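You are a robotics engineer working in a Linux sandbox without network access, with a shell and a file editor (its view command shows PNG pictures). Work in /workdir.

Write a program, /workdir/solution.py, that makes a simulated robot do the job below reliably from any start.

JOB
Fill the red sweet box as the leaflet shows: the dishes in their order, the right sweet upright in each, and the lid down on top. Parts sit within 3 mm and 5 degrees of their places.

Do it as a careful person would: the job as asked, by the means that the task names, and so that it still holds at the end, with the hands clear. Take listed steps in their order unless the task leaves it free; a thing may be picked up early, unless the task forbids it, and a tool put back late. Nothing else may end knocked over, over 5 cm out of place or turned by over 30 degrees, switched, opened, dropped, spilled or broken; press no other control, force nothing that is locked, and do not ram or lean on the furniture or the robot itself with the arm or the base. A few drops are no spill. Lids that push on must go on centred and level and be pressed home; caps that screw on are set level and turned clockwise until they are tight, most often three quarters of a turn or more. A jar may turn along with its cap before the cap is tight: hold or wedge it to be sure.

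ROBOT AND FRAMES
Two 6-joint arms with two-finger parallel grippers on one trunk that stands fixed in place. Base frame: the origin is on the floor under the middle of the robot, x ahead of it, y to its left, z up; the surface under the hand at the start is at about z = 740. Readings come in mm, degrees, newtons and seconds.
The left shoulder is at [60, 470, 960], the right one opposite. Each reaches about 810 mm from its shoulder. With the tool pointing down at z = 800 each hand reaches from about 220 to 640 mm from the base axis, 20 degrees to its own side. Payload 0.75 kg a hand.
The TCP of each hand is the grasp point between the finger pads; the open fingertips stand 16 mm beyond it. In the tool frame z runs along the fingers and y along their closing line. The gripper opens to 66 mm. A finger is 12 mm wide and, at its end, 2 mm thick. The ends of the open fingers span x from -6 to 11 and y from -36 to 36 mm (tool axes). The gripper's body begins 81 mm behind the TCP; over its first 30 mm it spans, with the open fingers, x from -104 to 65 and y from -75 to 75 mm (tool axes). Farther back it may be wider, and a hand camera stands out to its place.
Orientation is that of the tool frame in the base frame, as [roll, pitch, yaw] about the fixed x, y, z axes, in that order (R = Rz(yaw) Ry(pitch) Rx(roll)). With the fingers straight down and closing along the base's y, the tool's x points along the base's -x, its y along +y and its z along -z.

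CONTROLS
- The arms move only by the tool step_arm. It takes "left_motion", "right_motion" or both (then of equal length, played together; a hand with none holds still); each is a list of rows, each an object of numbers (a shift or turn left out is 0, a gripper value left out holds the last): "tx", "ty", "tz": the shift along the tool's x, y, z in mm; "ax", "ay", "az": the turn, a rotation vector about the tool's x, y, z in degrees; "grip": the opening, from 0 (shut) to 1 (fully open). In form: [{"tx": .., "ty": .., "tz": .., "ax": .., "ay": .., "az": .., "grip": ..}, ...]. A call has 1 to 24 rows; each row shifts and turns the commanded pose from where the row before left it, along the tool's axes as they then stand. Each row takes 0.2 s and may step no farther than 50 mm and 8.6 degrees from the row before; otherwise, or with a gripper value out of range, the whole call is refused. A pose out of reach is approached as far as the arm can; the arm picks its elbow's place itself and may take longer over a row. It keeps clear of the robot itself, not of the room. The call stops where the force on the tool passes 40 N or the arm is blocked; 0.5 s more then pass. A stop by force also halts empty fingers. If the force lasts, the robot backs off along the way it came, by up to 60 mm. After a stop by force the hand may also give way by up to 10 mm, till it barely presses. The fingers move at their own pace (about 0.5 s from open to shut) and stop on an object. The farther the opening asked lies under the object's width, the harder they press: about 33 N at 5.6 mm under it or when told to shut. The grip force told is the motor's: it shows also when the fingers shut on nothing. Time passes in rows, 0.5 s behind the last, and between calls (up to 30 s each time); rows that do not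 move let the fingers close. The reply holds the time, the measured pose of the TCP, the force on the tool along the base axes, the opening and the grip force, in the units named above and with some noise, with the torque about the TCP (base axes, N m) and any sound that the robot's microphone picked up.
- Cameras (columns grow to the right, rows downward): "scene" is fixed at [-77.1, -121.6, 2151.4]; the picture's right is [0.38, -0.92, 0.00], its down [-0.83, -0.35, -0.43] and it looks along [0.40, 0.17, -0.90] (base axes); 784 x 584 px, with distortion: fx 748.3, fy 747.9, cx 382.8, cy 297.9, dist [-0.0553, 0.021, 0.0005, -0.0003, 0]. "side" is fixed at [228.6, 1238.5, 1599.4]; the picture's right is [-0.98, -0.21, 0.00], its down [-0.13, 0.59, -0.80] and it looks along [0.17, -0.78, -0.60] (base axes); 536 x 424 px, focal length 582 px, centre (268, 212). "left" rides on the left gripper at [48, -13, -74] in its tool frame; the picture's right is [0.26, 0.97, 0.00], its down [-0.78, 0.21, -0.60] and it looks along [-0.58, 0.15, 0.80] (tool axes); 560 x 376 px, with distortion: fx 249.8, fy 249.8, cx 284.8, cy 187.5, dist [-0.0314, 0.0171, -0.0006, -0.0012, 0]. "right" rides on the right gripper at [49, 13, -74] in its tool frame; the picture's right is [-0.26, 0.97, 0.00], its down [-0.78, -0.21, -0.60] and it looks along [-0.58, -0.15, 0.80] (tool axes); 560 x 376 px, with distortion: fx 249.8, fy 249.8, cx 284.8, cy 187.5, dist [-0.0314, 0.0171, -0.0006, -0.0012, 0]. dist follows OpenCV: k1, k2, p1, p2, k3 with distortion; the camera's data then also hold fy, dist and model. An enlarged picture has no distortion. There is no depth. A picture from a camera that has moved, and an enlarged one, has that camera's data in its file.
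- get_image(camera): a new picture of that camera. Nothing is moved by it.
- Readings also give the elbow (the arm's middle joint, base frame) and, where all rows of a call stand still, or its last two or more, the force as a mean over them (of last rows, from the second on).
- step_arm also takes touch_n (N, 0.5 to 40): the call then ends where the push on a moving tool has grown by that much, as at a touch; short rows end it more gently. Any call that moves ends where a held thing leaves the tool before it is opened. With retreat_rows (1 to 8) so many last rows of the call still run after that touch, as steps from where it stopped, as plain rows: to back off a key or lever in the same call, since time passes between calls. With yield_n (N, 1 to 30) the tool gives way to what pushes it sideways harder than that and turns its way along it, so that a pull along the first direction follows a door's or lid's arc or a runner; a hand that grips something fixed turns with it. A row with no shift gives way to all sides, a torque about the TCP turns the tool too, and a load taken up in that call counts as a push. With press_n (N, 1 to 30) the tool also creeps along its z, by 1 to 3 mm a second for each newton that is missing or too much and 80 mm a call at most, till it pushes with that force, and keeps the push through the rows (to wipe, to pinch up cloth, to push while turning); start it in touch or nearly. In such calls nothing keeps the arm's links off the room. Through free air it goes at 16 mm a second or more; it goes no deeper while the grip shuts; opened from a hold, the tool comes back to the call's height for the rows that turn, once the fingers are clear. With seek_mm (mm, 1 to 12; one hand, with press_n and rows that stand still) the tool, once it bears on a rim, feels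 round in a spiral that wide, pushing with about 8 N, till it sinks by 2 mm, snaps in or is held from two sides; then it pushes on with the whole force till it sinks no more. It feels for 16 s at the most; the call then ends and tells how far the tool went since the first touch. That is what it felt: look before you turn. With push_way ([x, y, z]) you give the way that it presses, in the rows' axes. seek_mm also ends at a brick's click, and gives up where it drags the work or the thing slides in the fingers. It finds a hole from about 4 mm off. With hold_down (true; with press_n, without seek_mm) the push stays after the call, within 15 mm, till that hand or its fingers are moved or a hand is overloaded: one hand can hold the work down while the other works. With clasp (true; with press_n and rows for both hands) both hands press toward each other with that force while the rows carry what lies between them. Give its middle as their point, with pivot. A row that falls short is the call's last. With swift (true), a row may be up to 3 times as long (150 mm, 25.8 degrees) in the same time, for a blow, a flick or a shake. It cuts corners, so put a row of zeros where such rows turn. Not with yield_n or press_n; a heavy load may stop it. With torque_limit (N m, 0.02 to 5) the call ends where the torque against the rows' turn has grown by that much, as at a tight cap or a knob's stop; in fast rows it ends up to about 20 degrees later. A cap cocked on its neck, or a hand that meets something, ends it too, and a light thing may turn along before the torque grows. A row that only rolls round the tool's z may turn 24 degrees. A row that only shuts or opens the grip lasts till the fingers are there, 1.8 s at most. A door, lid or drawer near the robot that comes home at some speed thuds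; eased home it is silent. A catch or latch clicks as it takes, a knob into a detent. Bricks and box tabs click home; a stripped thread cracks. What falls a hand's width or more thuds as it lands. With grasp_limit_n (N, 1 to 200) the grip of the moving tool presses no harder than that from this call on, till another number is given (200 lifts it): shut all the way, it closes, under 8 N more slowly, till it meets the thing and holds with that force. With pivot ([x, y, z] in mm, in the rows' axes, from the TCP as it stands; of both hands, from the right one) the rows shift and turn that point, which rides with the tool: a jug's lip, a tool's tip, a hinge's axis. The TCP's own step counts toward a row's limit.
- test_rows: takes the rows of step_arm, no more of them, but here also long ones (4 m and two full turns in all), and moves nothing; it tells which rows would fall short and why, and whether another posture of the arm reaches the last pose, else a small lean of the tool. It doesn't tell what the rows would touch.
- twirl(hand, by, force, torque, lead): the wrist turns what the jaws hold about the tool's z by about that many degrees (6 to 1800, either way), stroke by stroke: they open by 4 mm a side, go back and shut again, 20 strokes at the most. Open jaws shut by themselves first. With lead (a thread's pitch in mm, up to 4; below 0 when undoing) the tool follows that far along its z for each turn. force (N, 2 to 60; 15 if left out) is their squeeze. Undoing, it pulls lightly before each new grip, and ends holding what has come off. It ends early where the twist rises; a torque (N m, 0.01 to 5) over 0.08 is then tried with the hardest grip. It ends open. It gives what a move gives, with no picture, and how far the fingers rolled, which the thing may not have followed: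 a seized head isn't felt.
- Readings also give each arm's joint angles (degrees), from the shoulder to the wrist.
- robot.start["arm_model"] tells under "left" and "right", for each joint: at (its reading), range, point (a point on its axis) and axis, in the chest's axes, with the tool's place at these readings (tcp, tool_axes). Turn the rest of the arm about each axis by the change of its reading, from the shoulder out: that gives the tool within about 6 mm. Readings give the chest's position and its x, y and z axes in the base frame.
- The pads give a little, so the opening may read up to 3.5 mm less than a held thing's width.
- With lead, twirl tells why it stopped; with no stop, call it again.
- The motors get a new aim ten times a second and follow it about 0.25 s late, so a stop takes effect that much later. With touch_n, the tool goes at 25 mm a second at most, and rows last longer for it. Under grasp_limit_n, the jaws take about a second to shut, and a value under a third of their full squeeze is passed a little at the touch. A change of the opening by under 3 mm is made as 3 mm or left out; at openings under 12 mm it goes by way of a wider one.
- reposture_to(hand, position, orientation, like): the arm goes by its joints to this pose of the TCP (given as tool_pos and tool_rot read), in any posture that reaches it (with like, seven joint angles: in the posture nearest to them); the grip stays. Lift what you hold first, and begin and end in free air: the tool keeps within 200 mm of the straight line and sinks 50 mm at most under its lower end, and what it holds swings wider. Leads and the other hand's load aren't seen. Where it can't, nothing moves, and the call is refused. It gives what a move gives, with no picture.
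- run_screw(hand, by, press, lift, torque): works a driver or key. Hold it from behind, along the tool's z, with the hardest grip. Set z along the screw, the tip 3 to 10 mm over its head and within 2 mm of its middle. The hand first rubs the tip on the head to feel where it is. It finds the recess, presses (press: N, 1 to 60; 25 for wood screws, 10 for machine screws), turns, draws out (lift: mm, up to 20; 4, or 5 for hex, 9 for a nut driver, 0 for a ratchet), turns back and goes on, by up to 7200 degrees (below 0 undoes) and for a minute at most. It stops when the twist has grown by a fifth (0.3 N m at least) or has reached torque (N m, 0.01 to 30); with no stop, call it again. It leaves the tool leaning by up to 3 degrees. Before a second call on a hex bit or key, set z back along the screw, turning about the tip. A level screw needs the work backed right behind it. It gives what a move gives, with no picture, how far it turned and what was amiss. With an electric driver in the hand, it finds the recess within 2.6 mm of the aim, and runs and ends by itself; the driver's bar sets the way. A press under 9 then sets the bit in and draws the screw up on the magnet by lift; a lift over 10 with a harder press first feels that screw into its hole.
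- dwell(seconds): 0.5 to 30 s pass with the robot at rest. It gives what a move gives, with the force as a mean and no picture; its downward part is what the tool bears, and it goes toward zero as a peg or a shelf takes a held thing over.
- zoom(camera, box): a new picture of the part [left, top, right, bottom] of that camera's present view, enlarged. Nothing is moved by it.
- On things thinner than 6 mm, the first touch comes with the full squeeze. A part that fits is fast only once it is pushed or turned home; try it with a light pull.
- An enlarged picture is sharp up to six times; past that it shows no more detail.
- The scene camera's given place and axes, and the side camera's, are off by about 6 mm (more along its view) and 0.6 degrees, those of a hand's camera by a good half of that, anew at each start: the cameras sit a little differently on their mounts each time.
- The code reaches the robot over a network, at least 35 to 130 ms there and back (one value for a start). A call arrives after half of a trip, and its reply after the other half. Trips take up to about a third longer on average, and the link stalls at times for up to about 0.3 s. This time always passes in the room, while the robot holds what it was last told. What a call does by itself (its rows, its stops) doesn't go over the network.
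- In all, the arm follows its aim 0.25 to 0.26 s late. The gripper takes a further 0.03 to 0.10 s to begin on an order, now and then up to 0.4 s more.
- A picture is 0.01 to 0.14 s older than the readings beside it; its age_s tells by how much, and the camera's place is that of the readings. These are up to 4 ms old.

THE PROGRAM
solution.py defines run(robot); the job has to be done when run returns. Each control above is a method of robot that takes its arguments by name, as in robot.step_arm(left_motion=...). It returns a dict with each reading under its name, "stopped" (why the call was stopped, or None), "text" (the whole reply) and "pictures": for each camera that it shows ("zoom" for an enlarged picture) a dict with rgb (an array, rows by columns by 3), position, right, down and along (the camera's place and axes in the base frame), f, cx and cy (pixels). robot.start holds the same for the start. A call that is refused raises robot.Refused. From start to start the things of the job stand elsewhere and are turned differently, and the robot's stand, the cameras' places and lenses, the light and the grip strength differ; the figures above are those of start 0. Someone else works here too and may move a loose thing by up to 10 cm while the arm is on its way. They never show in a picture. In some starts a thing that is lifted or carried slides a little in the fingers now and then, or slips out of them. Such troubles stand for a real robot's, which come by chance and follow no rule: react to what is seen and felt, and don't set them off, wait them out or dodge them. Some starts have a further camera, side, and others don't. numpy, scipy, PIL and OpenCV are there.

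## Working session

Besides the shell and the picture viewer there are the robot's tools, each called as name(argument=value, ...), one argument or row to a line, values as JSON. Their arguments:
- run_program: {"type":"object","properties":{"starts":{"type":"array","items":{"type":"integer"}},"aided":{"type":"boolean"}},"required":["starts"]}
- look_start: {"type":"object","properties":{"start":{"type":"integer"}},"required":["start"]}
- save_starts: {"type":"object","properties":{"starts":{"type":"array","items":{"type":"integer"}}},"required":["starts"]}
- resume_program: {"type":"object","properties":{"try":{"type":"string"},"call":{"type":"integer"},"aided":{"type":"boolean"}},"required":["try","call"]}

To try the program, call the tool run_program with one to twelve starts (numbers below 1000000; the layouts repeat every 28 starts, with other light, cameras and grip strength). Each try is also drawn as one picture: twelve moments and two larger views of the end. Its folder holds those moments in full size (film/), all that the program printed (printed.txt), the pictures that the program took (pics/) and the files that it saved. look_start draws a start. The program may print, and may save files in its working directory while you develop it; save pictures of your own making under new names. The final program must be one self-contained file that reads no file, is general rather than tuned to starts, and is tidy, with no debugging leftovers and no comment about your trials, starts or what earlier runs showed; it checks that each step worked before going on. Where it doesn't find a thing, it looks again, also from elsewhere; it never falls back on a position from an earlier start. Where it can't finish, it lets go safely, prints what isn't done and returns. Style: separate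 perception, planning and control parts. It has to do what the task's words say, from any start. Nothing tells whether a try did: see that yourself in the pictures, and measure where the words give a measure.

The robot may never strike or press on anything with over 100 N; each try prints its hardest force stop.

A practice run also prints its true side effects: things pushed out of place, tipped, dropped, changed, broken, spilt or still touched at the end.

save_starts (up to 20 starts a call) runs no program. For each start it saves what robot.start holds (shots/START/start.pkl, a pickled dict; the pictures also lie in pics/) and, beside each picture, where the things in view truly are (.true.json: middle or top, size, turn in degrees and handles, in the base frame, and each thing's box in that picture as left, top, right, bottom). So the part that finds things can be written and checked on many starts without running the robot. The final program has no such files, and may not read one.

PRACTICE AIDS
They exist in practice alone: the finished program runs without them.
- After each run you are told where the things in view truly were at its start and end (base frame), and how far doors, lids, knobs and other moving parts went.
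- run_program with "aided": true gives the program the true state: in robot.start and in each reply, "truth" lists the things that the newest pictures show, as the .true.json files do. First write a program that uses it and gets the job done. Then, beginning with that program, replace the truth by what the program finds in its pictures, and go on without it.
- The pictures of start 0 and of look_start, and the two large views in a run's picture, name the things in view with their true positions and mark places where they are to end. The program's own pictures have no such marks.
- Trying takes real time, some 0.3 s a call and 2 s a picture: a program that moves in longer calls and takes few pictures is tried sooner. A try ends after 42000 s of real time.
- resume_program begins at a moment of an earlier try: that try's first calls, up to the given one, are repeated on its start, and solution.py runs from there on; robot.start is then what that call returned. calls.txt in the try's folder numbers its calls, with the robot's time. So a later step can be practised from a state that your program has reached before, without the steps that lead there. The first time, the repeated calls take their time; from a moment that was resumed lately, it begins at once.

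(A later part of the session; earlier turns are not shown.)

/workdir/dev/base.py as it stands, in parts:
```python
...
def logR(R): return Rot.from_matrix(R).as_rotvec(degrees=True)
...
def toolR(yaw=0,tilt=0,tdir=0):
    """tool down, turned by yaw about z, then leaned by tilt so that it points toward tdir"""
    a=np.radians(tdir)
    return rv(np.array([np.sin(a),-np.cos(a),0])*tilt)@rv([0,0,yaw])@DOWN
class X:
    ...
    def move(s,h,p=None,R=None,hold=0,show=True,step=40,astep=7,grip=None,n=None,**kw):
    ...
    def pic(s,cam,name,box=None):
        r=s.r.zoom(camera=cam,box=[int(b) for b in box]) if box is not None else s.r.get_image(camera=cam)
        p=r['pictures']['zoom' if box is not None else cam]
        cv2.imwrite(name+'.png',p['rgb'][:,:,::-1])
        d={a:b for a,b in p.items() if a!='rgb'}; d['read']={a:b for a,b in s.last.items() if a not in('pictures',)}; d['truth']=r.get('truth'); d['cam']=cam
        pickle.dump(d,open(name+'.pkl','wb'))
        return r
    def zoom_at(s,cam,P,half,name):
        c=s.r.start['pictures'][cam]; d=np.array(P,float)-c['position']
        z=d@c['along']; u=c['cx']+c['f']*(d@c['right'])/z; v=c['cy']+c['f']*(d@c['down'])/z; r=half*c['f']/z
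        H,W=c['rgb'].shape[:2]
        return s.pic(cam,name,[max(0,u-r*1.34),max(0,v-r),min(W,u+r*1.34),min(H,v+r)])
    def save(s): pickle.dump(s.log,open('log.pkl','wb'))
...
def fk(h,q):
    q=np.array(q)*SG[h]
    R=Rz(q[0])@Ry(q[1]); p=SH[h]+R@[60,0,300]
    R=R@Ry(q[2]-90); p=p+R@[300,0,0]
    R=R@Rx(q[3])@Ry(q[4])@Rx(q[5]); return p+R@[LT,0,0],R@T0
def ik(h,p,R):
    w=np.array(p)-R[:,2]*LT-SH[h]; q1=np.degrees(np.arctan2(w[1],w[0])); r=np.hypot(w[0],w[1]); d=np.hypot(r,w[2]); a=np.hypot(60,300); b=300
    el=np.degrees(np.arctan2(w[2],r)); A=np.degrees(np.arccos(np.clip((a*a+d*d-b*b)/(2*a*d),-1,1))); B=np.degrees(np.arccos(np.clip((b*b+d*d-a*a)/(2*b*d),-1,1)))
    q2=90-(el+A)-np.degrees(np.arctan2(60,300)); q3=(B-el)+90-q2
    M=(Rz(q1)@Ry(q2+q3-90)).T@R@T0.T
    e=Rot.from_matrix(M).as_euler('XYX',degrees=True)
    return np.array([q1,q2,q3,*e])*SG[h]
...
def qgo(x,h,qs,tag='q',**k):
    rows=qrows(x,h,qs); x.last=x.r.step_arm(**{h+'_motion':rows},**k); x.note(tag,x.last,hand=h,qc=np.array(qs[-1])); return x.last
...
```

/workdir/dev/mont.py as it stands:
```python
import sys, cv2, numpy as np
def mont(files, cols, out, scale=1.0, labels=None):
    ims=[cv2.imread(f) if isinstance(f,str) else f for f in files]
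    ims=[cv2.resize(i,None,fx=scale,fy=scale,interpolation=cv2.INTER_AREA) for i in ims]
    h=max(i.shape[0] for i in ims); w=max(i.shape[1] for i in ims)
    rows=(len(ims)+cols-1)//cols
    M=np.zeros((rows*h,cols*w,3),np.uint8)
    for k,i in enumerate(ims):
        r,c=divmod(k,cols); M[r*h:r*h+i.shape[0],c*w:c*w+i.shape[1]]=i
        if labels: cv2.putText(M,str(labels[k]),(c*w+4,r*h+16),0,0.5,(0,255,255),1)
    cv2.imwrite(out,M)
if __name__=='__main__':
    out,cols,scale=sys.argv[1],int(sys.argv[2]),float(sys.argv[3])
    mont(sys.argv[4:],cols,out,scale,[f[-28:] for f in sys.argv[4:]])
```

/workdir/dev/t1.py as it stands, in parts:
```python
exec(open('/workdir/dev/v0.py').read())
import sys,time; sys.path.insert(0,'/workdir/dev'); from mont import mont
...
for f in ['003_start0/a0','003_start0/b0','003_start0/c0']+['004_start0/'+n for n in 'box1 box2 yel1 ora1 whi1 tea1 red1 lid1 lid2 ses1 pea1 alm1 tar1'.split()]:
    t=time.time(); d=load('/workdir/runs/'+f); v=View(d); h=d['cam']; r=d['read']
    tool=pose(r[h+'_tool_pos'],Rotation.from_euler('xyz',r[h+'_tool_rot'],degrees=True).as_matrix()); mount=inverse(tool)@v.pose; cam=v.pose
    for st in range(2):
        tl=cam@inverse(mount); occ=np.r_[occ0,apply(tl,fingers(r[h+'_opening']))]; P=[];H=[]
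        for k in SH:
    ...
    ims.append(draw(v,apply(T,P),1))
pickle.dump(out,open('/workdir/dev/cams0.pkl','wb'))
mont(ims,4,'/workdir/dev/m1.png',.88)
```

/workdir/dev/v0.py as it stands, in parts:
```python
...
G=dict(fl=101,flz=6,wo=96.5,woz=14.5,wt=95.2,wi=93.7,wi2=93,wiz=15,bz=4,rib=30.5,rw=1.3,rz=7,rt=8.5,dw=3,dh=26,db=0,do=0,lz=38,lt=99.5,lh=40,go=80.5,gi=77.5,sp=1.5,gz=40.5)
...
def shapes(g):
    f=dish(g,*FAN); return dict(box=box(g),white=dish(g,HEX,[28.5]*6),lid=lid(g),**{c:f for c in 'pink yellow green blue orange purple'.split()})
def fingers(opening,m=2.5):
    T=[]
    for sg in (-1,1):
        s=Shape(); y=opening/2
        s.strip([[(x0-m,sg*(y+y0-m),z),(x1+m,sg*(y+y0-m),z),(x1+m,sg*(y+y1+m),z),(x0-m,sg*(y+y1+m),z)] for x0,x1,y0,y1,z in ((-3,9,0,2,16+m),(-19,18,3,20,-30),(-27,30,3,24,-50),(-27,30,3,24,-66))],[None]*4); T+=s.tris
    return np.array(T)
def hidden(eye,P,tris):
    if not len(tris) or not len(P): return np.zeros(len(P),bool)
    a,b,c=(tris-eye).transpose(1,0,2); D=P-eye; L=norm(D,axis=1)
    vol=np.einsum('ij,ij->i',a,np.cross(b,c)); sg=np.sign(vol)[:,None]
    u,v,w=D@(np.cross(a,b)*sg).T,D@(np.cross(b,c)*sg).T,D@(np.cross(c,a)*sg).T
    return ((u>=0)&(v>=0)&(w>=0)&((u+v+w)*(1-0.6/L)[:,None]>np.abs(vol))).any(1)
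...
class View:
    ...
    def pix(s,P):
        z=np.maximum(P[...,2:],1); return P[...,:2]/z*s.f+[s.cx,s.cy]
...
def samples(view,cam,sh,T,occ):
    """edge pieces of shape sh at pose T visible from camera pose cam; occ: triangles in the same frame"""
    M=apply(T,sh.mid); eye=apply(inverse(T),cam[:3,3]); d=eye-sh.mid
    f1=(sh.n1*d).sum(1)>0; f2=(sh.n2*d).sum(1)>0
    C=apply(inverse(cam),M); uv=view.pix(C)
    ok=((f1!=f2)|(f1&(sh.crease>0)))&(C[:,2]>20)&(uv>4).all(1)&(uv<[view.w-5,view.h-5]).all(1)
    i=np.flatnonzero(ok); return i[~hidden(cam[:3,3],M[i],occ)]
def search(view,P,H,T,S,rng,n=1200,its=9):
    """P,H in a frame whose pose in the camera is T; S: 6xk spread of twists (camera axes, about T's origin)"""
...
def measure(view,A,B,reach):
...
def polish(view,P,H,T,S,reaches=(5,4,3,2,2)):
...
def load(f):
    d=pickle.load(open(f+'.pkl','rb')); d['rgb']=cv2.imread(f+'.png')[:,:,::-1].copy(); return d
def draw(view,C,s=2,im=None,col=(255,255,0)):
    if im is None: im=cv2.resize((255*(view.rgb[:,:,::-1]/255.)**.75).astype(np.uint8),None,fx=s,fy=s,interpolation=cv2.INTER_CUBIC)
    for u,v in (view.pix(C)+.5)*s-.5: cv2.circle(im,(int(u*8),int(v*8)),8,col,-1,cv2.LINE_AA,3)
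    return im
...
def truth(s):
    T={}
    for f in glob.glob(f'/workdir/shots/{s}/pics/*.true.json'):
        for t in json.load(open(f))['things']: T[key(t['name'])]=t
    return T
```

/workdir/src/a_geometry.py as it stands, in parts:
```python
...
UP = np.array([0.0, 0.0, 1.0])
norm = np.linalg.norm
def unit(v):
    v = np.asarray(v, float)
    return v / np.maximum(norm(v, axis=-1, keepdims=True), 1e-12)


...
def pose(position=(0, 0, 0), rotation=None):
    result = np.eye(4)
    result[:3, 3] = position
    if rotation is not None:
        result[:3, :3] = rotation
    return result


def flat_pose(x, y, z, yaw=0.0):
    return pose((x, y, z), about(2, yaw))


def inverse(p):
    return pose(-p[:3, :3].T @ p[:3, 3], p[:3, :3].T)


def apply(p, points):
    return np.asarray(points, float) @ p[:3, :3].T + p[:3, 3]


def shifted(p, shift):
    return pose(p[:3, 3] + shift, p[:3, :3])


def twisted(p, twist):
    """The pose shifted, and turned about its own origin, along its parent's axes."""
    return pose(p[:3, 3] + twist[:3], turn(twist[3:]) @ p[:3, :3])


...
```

View /workdir/dev/m1.png

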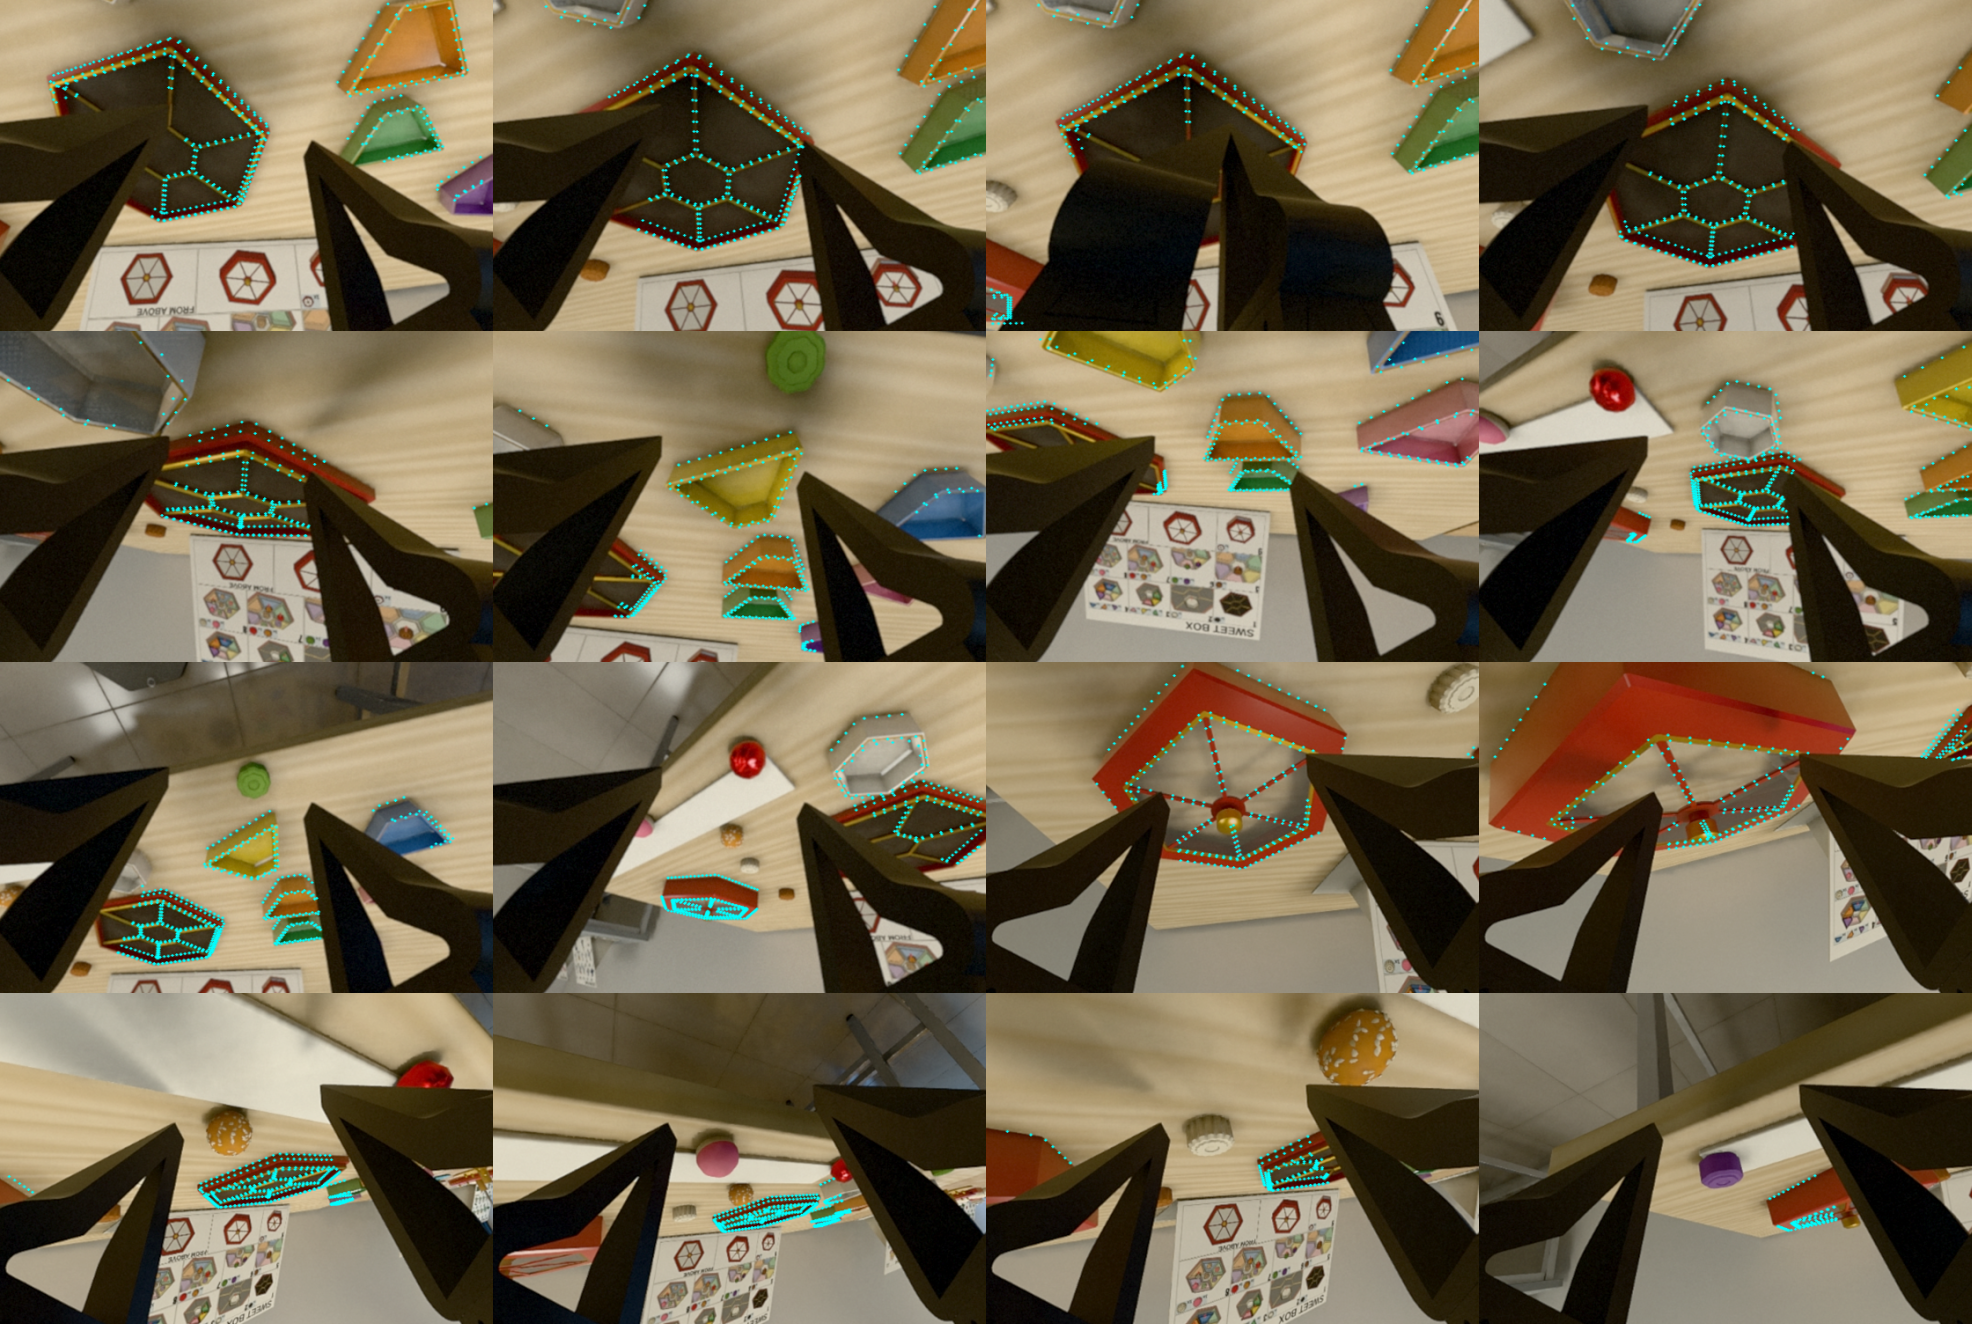

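```bash
cd /workdir; cat > dev/t2.py <<'EOF'
exec(open('/workdir/dev/v0.py').read())
import sys,time; sys.path.insert(0,'/workdir/dev'); from mont import mont
G.update(lz=33,lh=35,gz=35.5)
TR=truth(0); names=list(shapes(G)); W={k:flat_pose(*TR[k]['centre'][:2],740,TR[k]['yaw']) for k in names}
cams=pickle.load(open('/workdir/dev/cams0.pkl','rb')); V=[]
for f in list(cams):
    if f[-4:] in('tar1','pea1'): del cams[f]; continue
    if 'lid' in f: cams[f]=shifted(cams[f],[0,0,-5])
    for g in [f'/workdir/runs/{f}']+[z[:-4] for z in glob.glob(f'/workdir/runs/{f}_z*.pkl')]:
        d=load(g); v=View(d); h=d['cam']; r=d['read']; tool=pose(r[h+'_tool_pos'],Rotation.from_euler('xyz',r[h+'_tool_rot'],degrees=True).as_matrix())
        V.append((f,v,apply(inverse(v.pose)@tool,fingers(r[h+'_opening'])),g))
rng=np.random.default_rng(0)
ex=[]
for n,K in (('z5',(2731.1,402.1,284.7)),('z6',(3102.8,-346.8,158.4)),('z7',(2719.7,931.2,284.7))):
    ex.append(('scene',View(dict(rgb=cv2.imread(f'/workdir/runs/002_start0/{n}.png')[:,:,::-1].copy(),f=K[0],cx=K[1],cy=K[2],position=[-77.1,-121.6,2151.4],right=[0.3835,-0.9235,0],down=[-0.8324,-0.3457,-0.433],along=[0.3999,0.1661,-0.9014])),n))
for n in ('004_start0/g1','004_start0/g1b','003_start0/e4'): ex.append(('side',View(load('/workdir/runs/'+n)),n))
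for c,v,n in ex:
    if c not in cams:
        SH=shapes(G); occ=np.concatenate([apply(W[k],SH[k].tris) for k in SH]); P=[];H=[]; O=W['box']@pose()
        O=pose(O[:3,3])
        for k in SH:
            i=samples(v,v.pose,SH[k],W[k],occ); P.append(apply(W[k],SH[k].mid[i])-O[:3,3]); H.append(SH[k].half[i]@W[k][:3,:3].T)
        P=np.concatenate(P);H=np.concatenate(H); S=np.diag([15,15,10,.5,.5,.5]); T,sc=search(v,P,H,inverse(v.pose)@O,S,rng,n=3000,its=12); cams[c]=O@inverse(T); print(c,sc)
    V.append((c,v,np.zeros((0,3,3)),n))
ck=list(cams); gk=[k for k in G if k not in('fl',)]; n=len(gk)+3*len(names)+6*len(ck); G0=dict(G)
for it,reach in enumerate([8,8,8,6,6,6,5,5,4,4,3,3,3]):
    SH=shapes(G); D=[]
    for k in gk:
        S2=shapes({**G,k:G[k]+1e-5}); D.append({m:(S2[m].mid-SH[m].mid)/1e-5 for m in SH})
    occ0=np.concatenate([apply(W[k],SH[k].tris) for k in SH]); A=np.eye(n)*.05; b=np.zeros(n); st={}
    A[np.arange(len(gk)),np.arange(len(gk))]+=2; ims={}
    for c,v,ft,nm in V:
        cam=cams[c]; occ=np.r_[occ0,apply(cam,ft)]; rc=reach if v.f>300 else max(2,reach*.6)
        for k in names:
            i=samples(v,cam,SH[k],W[k],occ)
            T=inverse(cam)@W[k]; i=i[v.f/apply(T,SH[k].mid[i])[:,2]>.9]
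            if not len(i): continue
            P,H=SH[k].mid[i],SH[k].half[i]; q,nrm,w=measure(v,apply(T,P-H),apply(T,P+H),rc); C=apply(T,P); r=((q-v.pix(C))*nrm).sum(1)
            g=(np.c_[nrm,-(nrm*C[:,:2]).sum(1)/C[:,2]]*v.f/C[:,2:])@cam[:3,:3].T; X=apply(W[k],P); J=np.zeros((len(i),n))
            for a in range(len(gk)): J[:,a]=(g*(D[a][k][i]@W[k][:3,:3].T)).sum(1)
            o=len(gk)+3*names.index(k); J[:,o:o+2]=g[:,:2]; J[:,o+2]=np.radians(np.cross(X-W[k][:3,3],g))[:,2]
            o=len(gk)+3*len(names)+6*ck.index(c); J[:,o:o+6]=-np.c_[g,np.radians(np.cross(X-cam[:3,3],g))]
            Wt=w/(1+(r/(rc*.3))**2); A+=J.T@(J*Wt[:,None]); b+=J.T@(Wt*r)
            for t,rr,ww,sc in zip(SH[k].tag[i],r,w,v.f/C[:,2]):
                if sc>1.8: st.setdefault(t,[]).append((abs(rr)<1 and ww>0,ww))
            if it==12: ims[nm]=draw(v,C,1.3 if v.w<700 else .93,ims.get(nm))
    x=np.linalg.solve(A,b)
    if it>=2:
        for a,k in enumerate(gk): G[k]+=x[a]
    else:
        x[len(gk):]=np.linalg.solve(A[len(gk):,len(gk):],b[len(gk):])
    for a,k in enumerate(names): o=len(gk)+3*a; W[k]=twisted(W[k],np.array([x[o],x[o+1],0,0,0,x[o+2]]))
    for a,c in enumerate(ck): o=len(gk)+3*len(names)+6*a; cams[c]=twisted(cams[c],x[o:o+6])
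print({k:round(float(v),2) for k,v in G.items()}); print({str(t):(len(s),*map(float,np.round(np.mean(s,0),2))) for t,s in sorted(st.items())})
pickle.dump((G,W,cams),open('/workdir/dev/ba0.pkl','wb'))
R='/workdir/runs/004_start0/'
mont([ims[k] for k in (R+'box2_z2',R+'box1_z5',R+'lid1_z1.4',R+'ora1_z4',R+'whi1_z2','004_start0/g1')],3,'/workdir/dev/m1.png',.9)
EOF
python3 dev/t2.py
```

```text
scene 0.689737747861299
side 0.6236082023327822
{'fl': 101.0, 'flz': 8.39, 'wo': 96.32, 'woz': 14.52, 'wt': 92.45, 'wi': 92.75, 'wi2': 92.33, 'wiz': 14.15, 'bz': 5.0, 'rib': 31.05, 'rw': 1.65, 'rz': 8.55, 'rt': 8.29, 'dw': 2.77, 'dh': 24.46, 'db': 0.08, 'do': -0.01, 'lz': 35.51, 'lt': 98.27, 'lh': 37.63, 'go': 81.23, 'gi': 77.98, 'sp': 1.82, 'gz': 37.5}
{'b0': (86, 0.8100000023841858, 0.7400000095367432), 'b1': (104, 0.8600000143051147, 0.5699999928474426), 'b3': (108, 0.8799999952316284, 0.800000011920929), 'b4': (3, 1.0, 0.8500000238418579), 'b5': (114, 0.5400000214576721, 0.7400000095367432), 'b6': (9, 1.0, 0.7900000214576721), 'b7': (15, 0.4699999988079071, 0.6100000143051147), 'd0': (105, 0.8100000023841858, 0.6399999856948853), 'd1': (302, 0.8100000023841858, 0.699999988079071), 'd2': (271, 0.800000011920929, 0.7300000190734863), 'l0': (74, 0.8199999928474426, 0.6800000071525574), 'l1': (43, 1.0, 0.8399999737739563), 'l2': (13, 0.9200000166893005, 0.8600000143051147), 'l3': (114, 0.9800000190734863, 0.7699999809265137), 'l4': (114, 0.8899999856948853, 0.7400000095367432), 'r1': (139, 0.6200000047683716, 0.7400000095367432), 'r3': (134, 0.6800000071525574, 0.75), 's0': (54, 0.8700000047683716, 0.8399999737739563), 's1': (56, 0.8899999856948853, 0.7200000286102295), 's2': (51, 0.9800000190734863, 0.8399999737739563), 's3': (56, 0.75, 0.7200000286102295)}
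```

View /workdir/dev/m1.png

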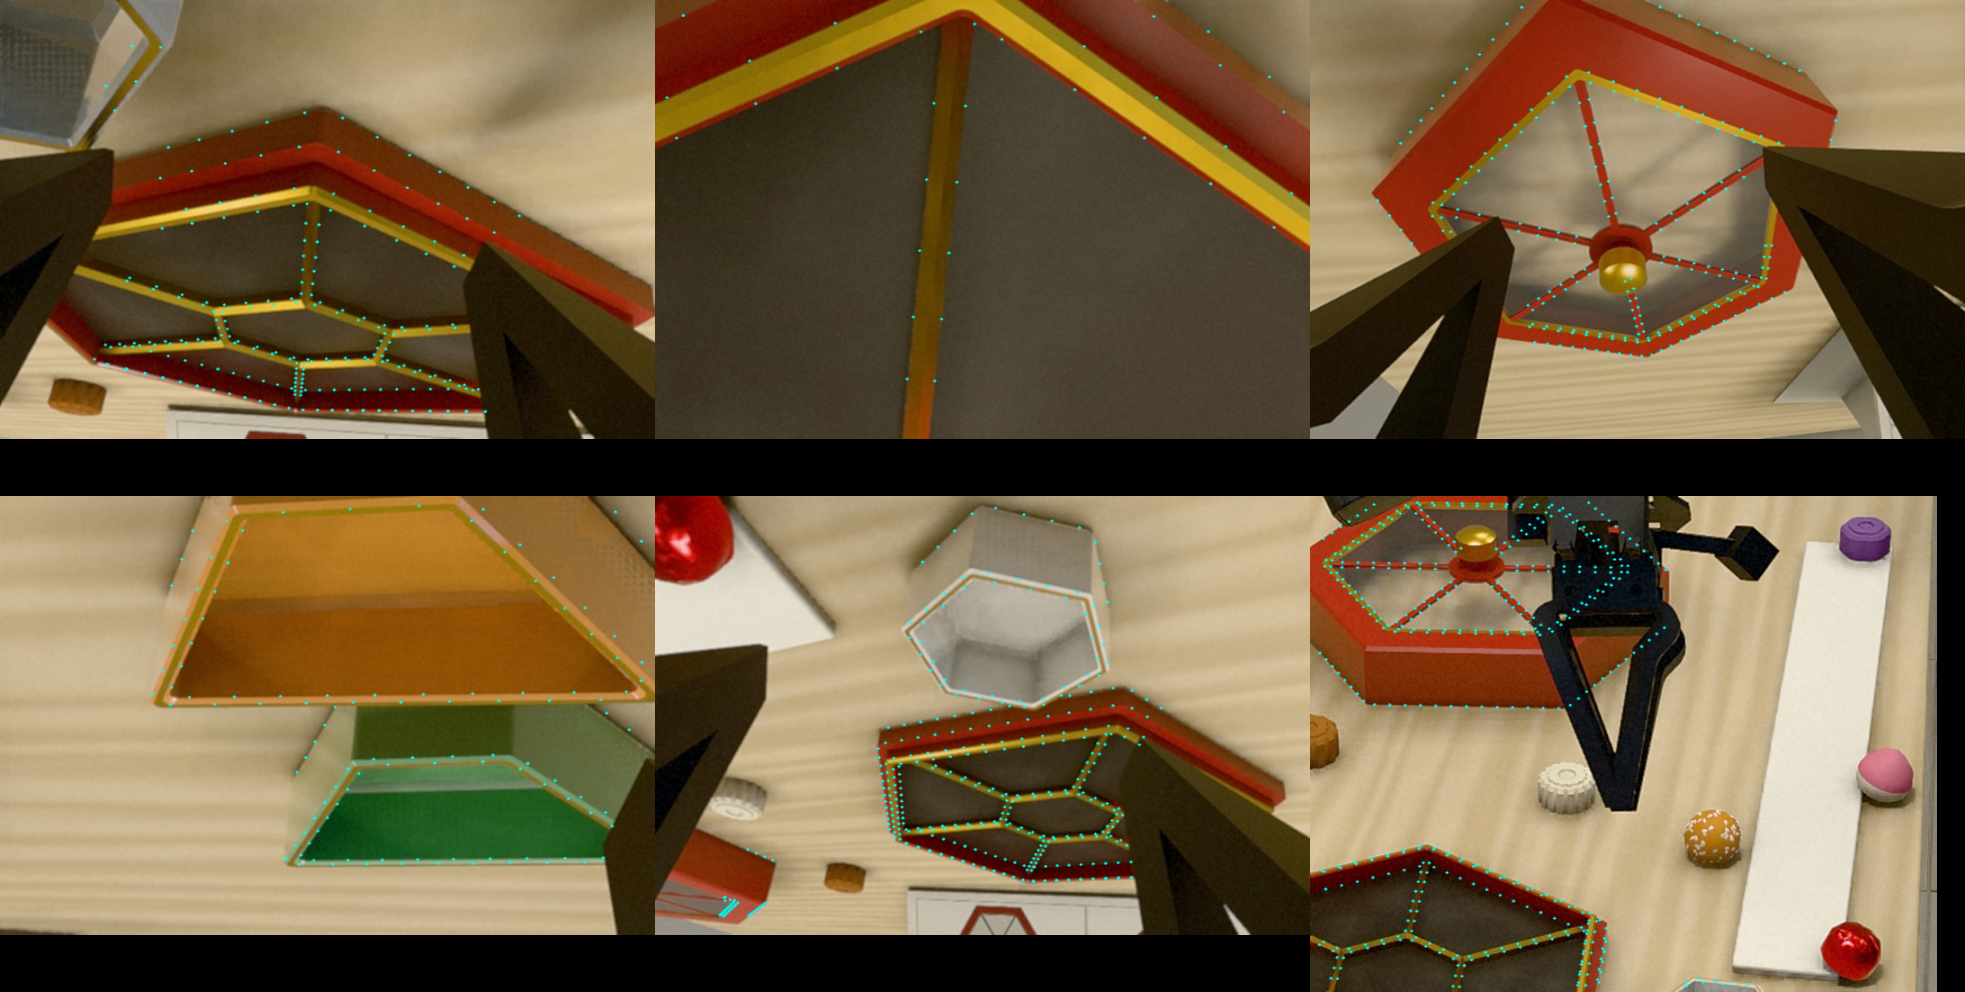

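```bash
cd /workdir
cat >> dev/base.py <<'EOF'
def jmove(x,h,q,**k):
    q0=ik(h,*x.cmd[h]); n=1
    while True:
        qs=[q0+(q-q0)*(i/n) for i in range(n+1)]; F=[fk(h,a) for a in qs]
        if all(np.linalg.norm(a[0]-b[0])<45 and np.linalg.norm(logR(a[1].T@b[1]))<8.4 for a,b in zip(F,F[1:])): break
        n+=1
    qs=qs[1:]+[q]
    while qs:
        r=qgo(x,h,qs[:24],'j',**k); qs=qs[24:]
        if r['stopped']: print('STOP',r['stopped'])
def park(x,h):
    a=-80 if h=='left' else 80
    jmove(x,h,ik(h,SH[h]+[290*np.cos(np.radians(a)),290*np.sin(np.radians(a)),40],toolR(a)))
def survey(x):
    x.pic('scene','s')
    for i,P in enumerate([(px,py,750) for px in (370,620) for py in (-450,-150,150,450)]):
        try: x.zoom_at('scene',P,170,f's{i}')
        except Exception as e: print(i,str(e)[:80])
EOF
cat > dev/e3.py <<'EOF'
def run(robot):
    x=X(robot); T={t['name']:np.array(t['centre']) for t in robot.start['truth']}; rng=np.random.default_rng(int(T['sweet box lid'][0]))
    B=T['lacquer sweet box']; Ld=T['sweet box lid']
    park(x,'right'); park(x,'left'); survey(x)
    for i,d in enumerate([(230,-130,110),(230,-60,110),(230,60,110),(230,130,110)]): x.zoom_at('scene',B+d,70,f'leaf{i}')
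    for h,N in (('left',30),('right',18)):
        x.move(h,show=False); jmove(x,h,ik(h,SH[h]+[330,0,40],toolR(0)))
        Q=[]
        while len(Q)<N:
            if h=='left': c=[B,B,B,T['orange fan dish'],T['pink fan dish'],T['yellow fan dish']][len(Q)%6]; z=rng.uniform(830,890)
            else: c=[Ld,Ld,B*.5+Ld*.5-[80,0,0]][len(Q)%3]; z=rng.uniform(870,920)
            az=np.degrees(np.arctan2(*(c-SH[h])[1::-1])); R=toolR(az+rng.uniform(-170,170),rng.uniform(0,35),az+rng.uniform(-60,60))
            s=-1 if h=='left' else 1; cc=R@[48,13*s,-74.]; a=R@[-.4,-.1*s,.9]; d=(750-z-cc[2])/a[2]
            p=np.r_[c[:2]-(cc+a*d)[:2],z]; w=p-R[:,2]*200-SH[h]
            if np.linalg.norm(w)>597 or d>300 or p[0]>B[0]+50: continue
            q=ik(h,p,R)
            if q[4]<22 or abs(q[5])>170 or q[1]>68: continue
            Q.append(q)
        Q.sort(key=lambda q:q[5]+rng.normal()*30)
        for i,q in enumerate(Q):
            p,R=fk(h,q); jmove(x,h,ik(h,[p[0],p[1],930],R)); jmove(x,h,q+rng.normal(0,1,6)); jmove(x,h,q)
            x.pic(h,f'{h}{i:02d}')
            if h=='left' or i%3==0: x.pic(h,f'{h}{i:02d}_z',[175,50,395,198])
            jmove(x,h,ik(h,[p[0],p[1],930],R))
        if h=='left':
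            jmove(x,h,ik(h,[420,620,860],toolR(0)))
            for g in (1,.75,.5,.25,0):
                x.move(h,grip=g,show=False); x.pic(h,f'f{g}'); x.pic(h,f'f{g}_z',[165,80,385,228])
            x.move(h,grip=1,show=False)
        jmove(x,h,ik(h,SH[h]+[330,0,40],toolR(0))); park(x,h)
    x.save()
EOF
cat dev/base.py dev/e3.py > solution.py
```

```text
(no output)
```

run_program(
  starts=[3,12],
  aided=true,
)

```text
start 3: the program ran to its end; ended at 314 s after 317 calls; force stops 0; side effects: none; picture: runs/005_start3/film.png
truly, at the start (base frame, mm): lacquer sweet box middle [576.0, 109.0, 748.0], turned -86.0 degrees; white centre dish middle [379.0, 190.0, 753.0], turned -90.0 degrees; pink fan dish middle [513.0, 470.0, 753.0], turned -93.0 degrees; yellow fan dish middle [430.0, 285.0, 753.0], turned -177.0 degrees; green fan dish middle [720.0, 347.0, 753.0], turned -34.0 degrees; blue fan dish middle [399.0, 382.0, 753.0], turned 91.0 degrees; orange fan dish middle [585.0, 311.0, 753.0], turned -93.0 degrees; purple fan dish middle [630.0, 535.0, 753.0], turned 120.0 degrees; small mooncake middle [432.0, -25.0, 755.0], turned 64.0 degrees; green tea cake middle [354.0, -10.0, 749.0], turned -82.0 degrees; taro cake middle [401.0, -354.0, 752.0], turned 36.0 degrees; red foil sweet middle [398.0, 60.0, 756.0], turned -178.0 degrees; sesame ball middle [427.0, -270.0, 759.0], turned -157.0 degrees; almond cake middle [476.0, -390.0, 748.0], turned 12.0 degrees; peach bun middle [363.0, -64.0, 757.0], turned 100.0 degrees; sweet box lid middle [612.0, -232.0, 770.0], turned -90.0 degrees
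truly, at the end (base frame, mm): lacquer sweet box middle [576.0, 109.0, 748.0], turned -86.0 degrees; white centre dish middle [379.0, 190.0, 753.0], turned -90.0 degrees; pink fan dish middle [513.0, 470.0, 753.0], turned -93.0 degrees; yellow fan dish middle [430.0, 285.0, 753.0], turned -177.0 degrees; green fan dish middle [720.0, 347.0, 753.0], turned -34.0 degrees; blue fan dish middle [399.0, 382.0, 753.0], turned 91.0 degrees; orange fan dish middle [585.0, 311.0, 753.0], turned -93.0 degrees; purple fan dish middle [630.0, 535.0, 753.0], turned 120.0 degrees; small mooncake middle [432.0, -25.0, 755.0], turned 64.0 degrees; green tea cake middle [354.0, -10.0, 749.0], turned -82.0 degrees; taro cake middle [401.0, -354.0, 752.0], turned 36.0 degrees; red foil sweet middle [398.0, 60.0, 756.0], turned -178.0 degrees; sesame ball middle [427.0, -270.0, 759.0], turned -157.0 degrees; almond cake middle [476.0, -390.0, 748.0], turned 12.0 degrees; peach bun middle [363.0, -64.0, 757.0], turned 100.0 degrees; sweet box lid middle [612.0, -232.0, 770.0], turned -90.0 degrees

start 12: the program ran to its end; ended at 306 s after 316 calls; force stops 0; side effects: none; picture: runs/005_start12/film.png
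truly, at the start (base frame, mm): lacquer sweet box middle [506.0, 48.0, 748.0], turned -68.0 degrees; white centre dish middle [314.0, 143.0, 753.0], turned -79.0 degrees; pink fan dish middle [427.0, 417.0, 753.0], turned -87.0 degrees; yellow fan dish middle [304.0, 277.0, 753.0], turned 166.0 degrees; green fan dish middle [563.0, 276.0, 753.0], turned -44.0 degrees; blue fan dish middle [353.0, 528.0, 753.0], turned 158.0 degrees; orange fan dish middle [427.0, 291.0, 753.0], turned -80.0 degrees; purple fan dish middle [542.0, 485.0, 753.0], turned 68.0 degrees; small mooncake middle [389.0, -225.0, 755.0], turned -78.0 degrees; green tea cake middle [349.0, -34.0, 755.0], turned -78.0 degrees; taro cake middle [391.0, -453.0, 749.0], turned -26.0 degrees; red foil sweet middle [320.0, 16.0, 756.0], turned -74.0 degrees; sesame ball middle [558.0, -463.0, 753.0], turned -21.0 degrees; almond cake middle [412.0, -150.0, 752.0], turned -79.0 degrees; peach bun middle [341.0, -100.0, 760.0], turned 146.0 degrees; sweet box lid middle [582.0, -239.0, 770.0], turned -79.0 degrees
truly, at the end (base frame, mm): lacquer sweet box middle [506.0, 48.0, 748.0], turned -68.0 degrees; white centre dish middle [314.0, 143.0, 753.0], turned -79.0 degrees; pink fan dish middle [427.0, 417.0, 753.0], turned -87.0 degrees; yellow fan dish middle [304.0, 277.0, 753.0], turned 166.0 degrees; green fan dish middle [563.0, 276.0, 753.0], turned -44.0 degrees; blue fan dish middle [353.0, 528.0, 753.0], turned 158.0 degrees; orange fan dish middle [427.0, 291.0, 753.0], turned -80.0 degrees; purple fan dish middle [542.0, 485.0, 753.0], turned 68.0 degrees; small mooncake middle [389.0, -225.0, 755.0], turned -78.0 degrees; green tea cake middle [349.0, -34.0, 755.0], turned -78.0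 degrees; taro cake middle [391.0, -453.0, 749.0], turned -26.0 degrees; red foil sweet middle [320.0, 16.0, 756.0], turned -74.0 degrees; sesame ball middle [558.0, -463.0, 753.0], turned -21.0 degrees; almond cake middle [412.0, -150.0, 752.0], turned -79.0 degrees; peach bun middle [341.0, -100.0, 760.0], turned 146.0 degrees; sweet box lid middle [582.0, -239.0, 770.0], turned -79.0 degrees
```

```bash
cd /workdir; cat > dev/t3.py <<'EOF'
exec(open('/workdir/dev/v0.py').read())
import sys,time; sys.path.insert(0,'/workdir/dev'); from mont import mont
G.update(flz=8,wo=96.3,woz=14.5,wt=95,wi=93,wi2=92.5,wiz=14.8,bz=5,rib=31,rw=1.5,rz=8,rt=9.6,dw=2.8,dh=25,lz=35.5,lt=98.5,lh=37.5,go=81.2,gi=78,sp=1.8,gz=37.5)
fixed=('fl','wt','rt','wi2','wiz','bz')
rng=np.random.default_rng(0); names=list(shapes(G)); SH=shapes(G); V=[]; cams={}; W={}; reads={}
for s in (3,12):
    TR=truth(s); W.update({(s,k):flat_pose(*TR[k]['centre'][:2],740,TR[k]['yaw']) for k in names}); occ0=np.concatenate([apply(W[s,k],SH[k].tris) for k in SH])
    for f in sorted(glob.glob(f'/workdir/runs/005_start{s}/*t??.pkl')):
        f=f[:-4]; d=load(f); v=View(d); h=d['cam']; r=d['read']
        tool=pose(r[h+'_tool_pos'],Rotation.from_euler('xyz',r[h+'_tool_rot'],degrees=True).as_matrix()); mount=inverse(tool)@v.pose; cam=v.pose
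        for st in range(2):
            tl=cam@inverse(mount); occ=np.r_[occ0,apply(tl,fingers(r[h+'_opening']))]; P=[];H=[]
            for k in SH:
                i=samples(v,cam,SH[k],W[s,k],occ); P.append(apply(W[s,k],SH[k].mid[i])-tl[:3,3]); H.append(SH[k].half[i]@W[s,k][:3,:3].T)
            P=np.concatenate(P);H=np.concatenate(H); O=pose(tl[:3,3]); T=inverse(cam)@O; S=np.diag([9,9,9,3.5,3.5,3.5])*(1,.3)[st]; j=rng.permutation(len(P))[:200]
            T,sc=search(v,P[j],H[j],T,S,rng); T,inl,_,_=polish(v,P,H,T,S); cam=O@inverse(T)
        if sc<.6: print(f,sc,inl); continue
        cams[f]=cam; reads[f]=(s,h,r,v.pose,tool); v._dt=None; ft=apply(inverse(mount),fingers(66)); V.append((s,f,v,ft))
        if glob.glob(f+'_z.pkl'): V.append((s,f,View(load(f+'_z')),ft))
ck=list(cams); wk=list(W); gk=[k for k in G if k not in fixed]; n=len(gk)+3*len(wk)+6*len(ck)
for it,reach in enumerate([6,5,4,4,3,3]):
    SH=shapes(G); D=[]
    for k in gk:
        S2=shapes({**G,k:G[k]+1e-5}); D.append({m:(S2[m].mid-SH[m].mid)/1e-5 for m in SH})
    A=np.eye(n)*.05; b=np.zeros(n); A[np.arange(len(gk)),np.arange(len(gk))]+=2
    for s,c,v,ft in V:
        cam=cams[c]; occ=np.concatenate([apply(W[s,k],SH[k].tris) for k in SH]+[apply(cam,ft)]); rc=reach if v.f>300 else max(2,reach*.6)
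        for k in names:
            i=samples(v,cam,SH[k],W[s,k],occ); T=inverse(cam)@W[s,k]; i=i[v.f/apply(T,SH[k].mid[i])[:,2]>.7]
            if not len(i): continue
            P,H=SH[k].mid[i],SH[k].half[i]; q,nrm,w=measure(v,apply(T,P-H),apply(T,P+H),rc); C=apply(T,P); r=((q-v.pix(C))*nrm).sum(1)
            g=(np.c_[nrm,-(nrm*C[:,:2]).sum(1)/C[:,2]]*v.f/C[:,2:])@cam[:3,:3].T; X=apply(W[s,k],P)
            J=np.c_[np.array([(g*(D[a][k][i]@W[s,k][:3,:3].T)).sum(1) for a in range(len(gk))]).T,g[:,:2],np.radians(np.cross(X-W[s,k][:3,3],g))[:,2],-g,-np.radians(np.cross(X-cam[:3,3],g))]
            ix=np.r_[np.arange(len(gk)),len(gk)+3*wk.index((s,k))+np.arange(3),len(gk)+3*len(wk)+6*ck.index(c)+np.arange(6)]
            Wt=w/(1+(r/(rc*.3))**2); A[np.ix_(ix,ix)]+=J.T@(J*Wt[:,None]); b[ix]+=J.T@(Wt*r)
    x=np.linalg.solve(A,b)
    for a,k in enumerate(gk): G[k]+=x[a]
    for a,k in enumerate(wk): o=len(gk)+3*a; W[k]=twisted(W[k],np.array([x[o],x[o+1],0,0,0,x[o+2]]))
    for a,c in enumerate(ck): o=len(gk)+3*len(wk)+6*a; cams[c]=twisted(cams[c],x[o:o+6])
print({k:round(float(v),2) for k,v in G.items()})
pickle.dump((G,W,cams,reads),open('/workdir/dev/ba1.pkl','wb'))
# edge tomography
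SH=shapes(G); ims=[]
for ks,tag,(r0,r1,z0,z1) in ((['box'],'b3',(-7,7,-16,4)),(['box'],'r1',(-8,6,-7,5)),(['pink','green','blue','purple','orange','yellow'],'d1',(-7,5,-6,4)),(['pink','green','blue','purple','orange','yellow'],'d0',(-6,6,-5,5)),(['white'],'d1',(-7,5,-6,4)),(['lid'],'l3',(-7,23,-8,4))):
    rr,zz=np.meshgrid(np.arange(r0,r1,.1),np.arange(z1,z0,-.1)); acc=np.zeros(rr.shape); cnt=0
    for s,c,v,ft in V:
        cam=cams[c]; gm=None
        for k in ks:
            sh=SH[k]; T=inverse(cam)@W[s,k]; i=np.flatnonzero(sh.tag==tag); C=apply(T,sh.mid[i]); uv=v.pix(C)
            i=i[(C[:,2]>20)&(v.f/np.abs(C[:,2])>2.8)&(uv>20).all(1)&(uv<[v.w-20,v.h-20]).all(1)&~hidden(np.zeros(3),C,ft)]
            for j in i[::2]:
                if gm is None: gm=np.sqrt((cv2.Sobel(v.log,-1,1,0)**2+cv2.Sobel(v.log,-1,0,1)**2).sum(2))/8; gm=gm/(gm+.15)
                nn=unit(np.cross(sh.half[j],UP)); X=sh.mid[j]+rr[...,None]*nn+zz[...,None]*UP
                acc+=cv2.remap(gm,v.pix(apply(T,X)).astype(np.float32),None,cv2.INTER_LINEAR); cnt+=1
    acc/=max(cnt,1); acc=acc-cv2.GaussianBlur(acc,(0,0),12); im=cv2.applyColorMap(cv2.normalize(acc,None,0,255,cv2.NORM_MINMAX).astype(np.uint8),cv2.COLORMAP_INFERNO); im=cv2.resize(im,None,fx=2,fy=2)
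    for a in range(r0,r1): 
        for z in range(z0+1,z1+1): cv2.circle(im,((a-r0)*20,(z1-z)*20),3 if a==0==z else 0,(255,255,0),1)
    ims.append(np.pad(im,((0,400-im.shape[0]),(0,4),(0,0)))); print(tag,cnt)
cv2.imwrite('/workdir/dev/m1.png',np.hstack(ims))
EOF
time python3 dev/t3.py; python3 dev/mont.py dev/m2.png 3 0.8 runs/005_start3/{s,leaf0,leaf1}.png runs/005_start12/{s,s1,s6}.png
```

```text
{'fl': 101.0, 'flz': 8.6, 'wo': 96.52, 'woz': 14.71, 'wt': 95.0, 'wi': 92.89, 'wi2': 92.5, 'wiz': 14.8, 'bz': 5.0, 'rib': 31.07, 'rw': 1.58, 'rz': 9.02, 'rt': 9.6, 'dw': 2.69, 'dh': 24.37, 'db': -0.1, 'do': -0.07, 'lz': 35.06, 'lt': 98.39, 'lh': 37.88, 'go': 81.34, 'gi': 78.01, 'sp': 1.86, 'gz': 37.39}
b3 29
r1 517
d1 329
d0 297
d1 7
l3 74
real	0m42.626s
user	0m58.732s
sys	0m2.210s
```

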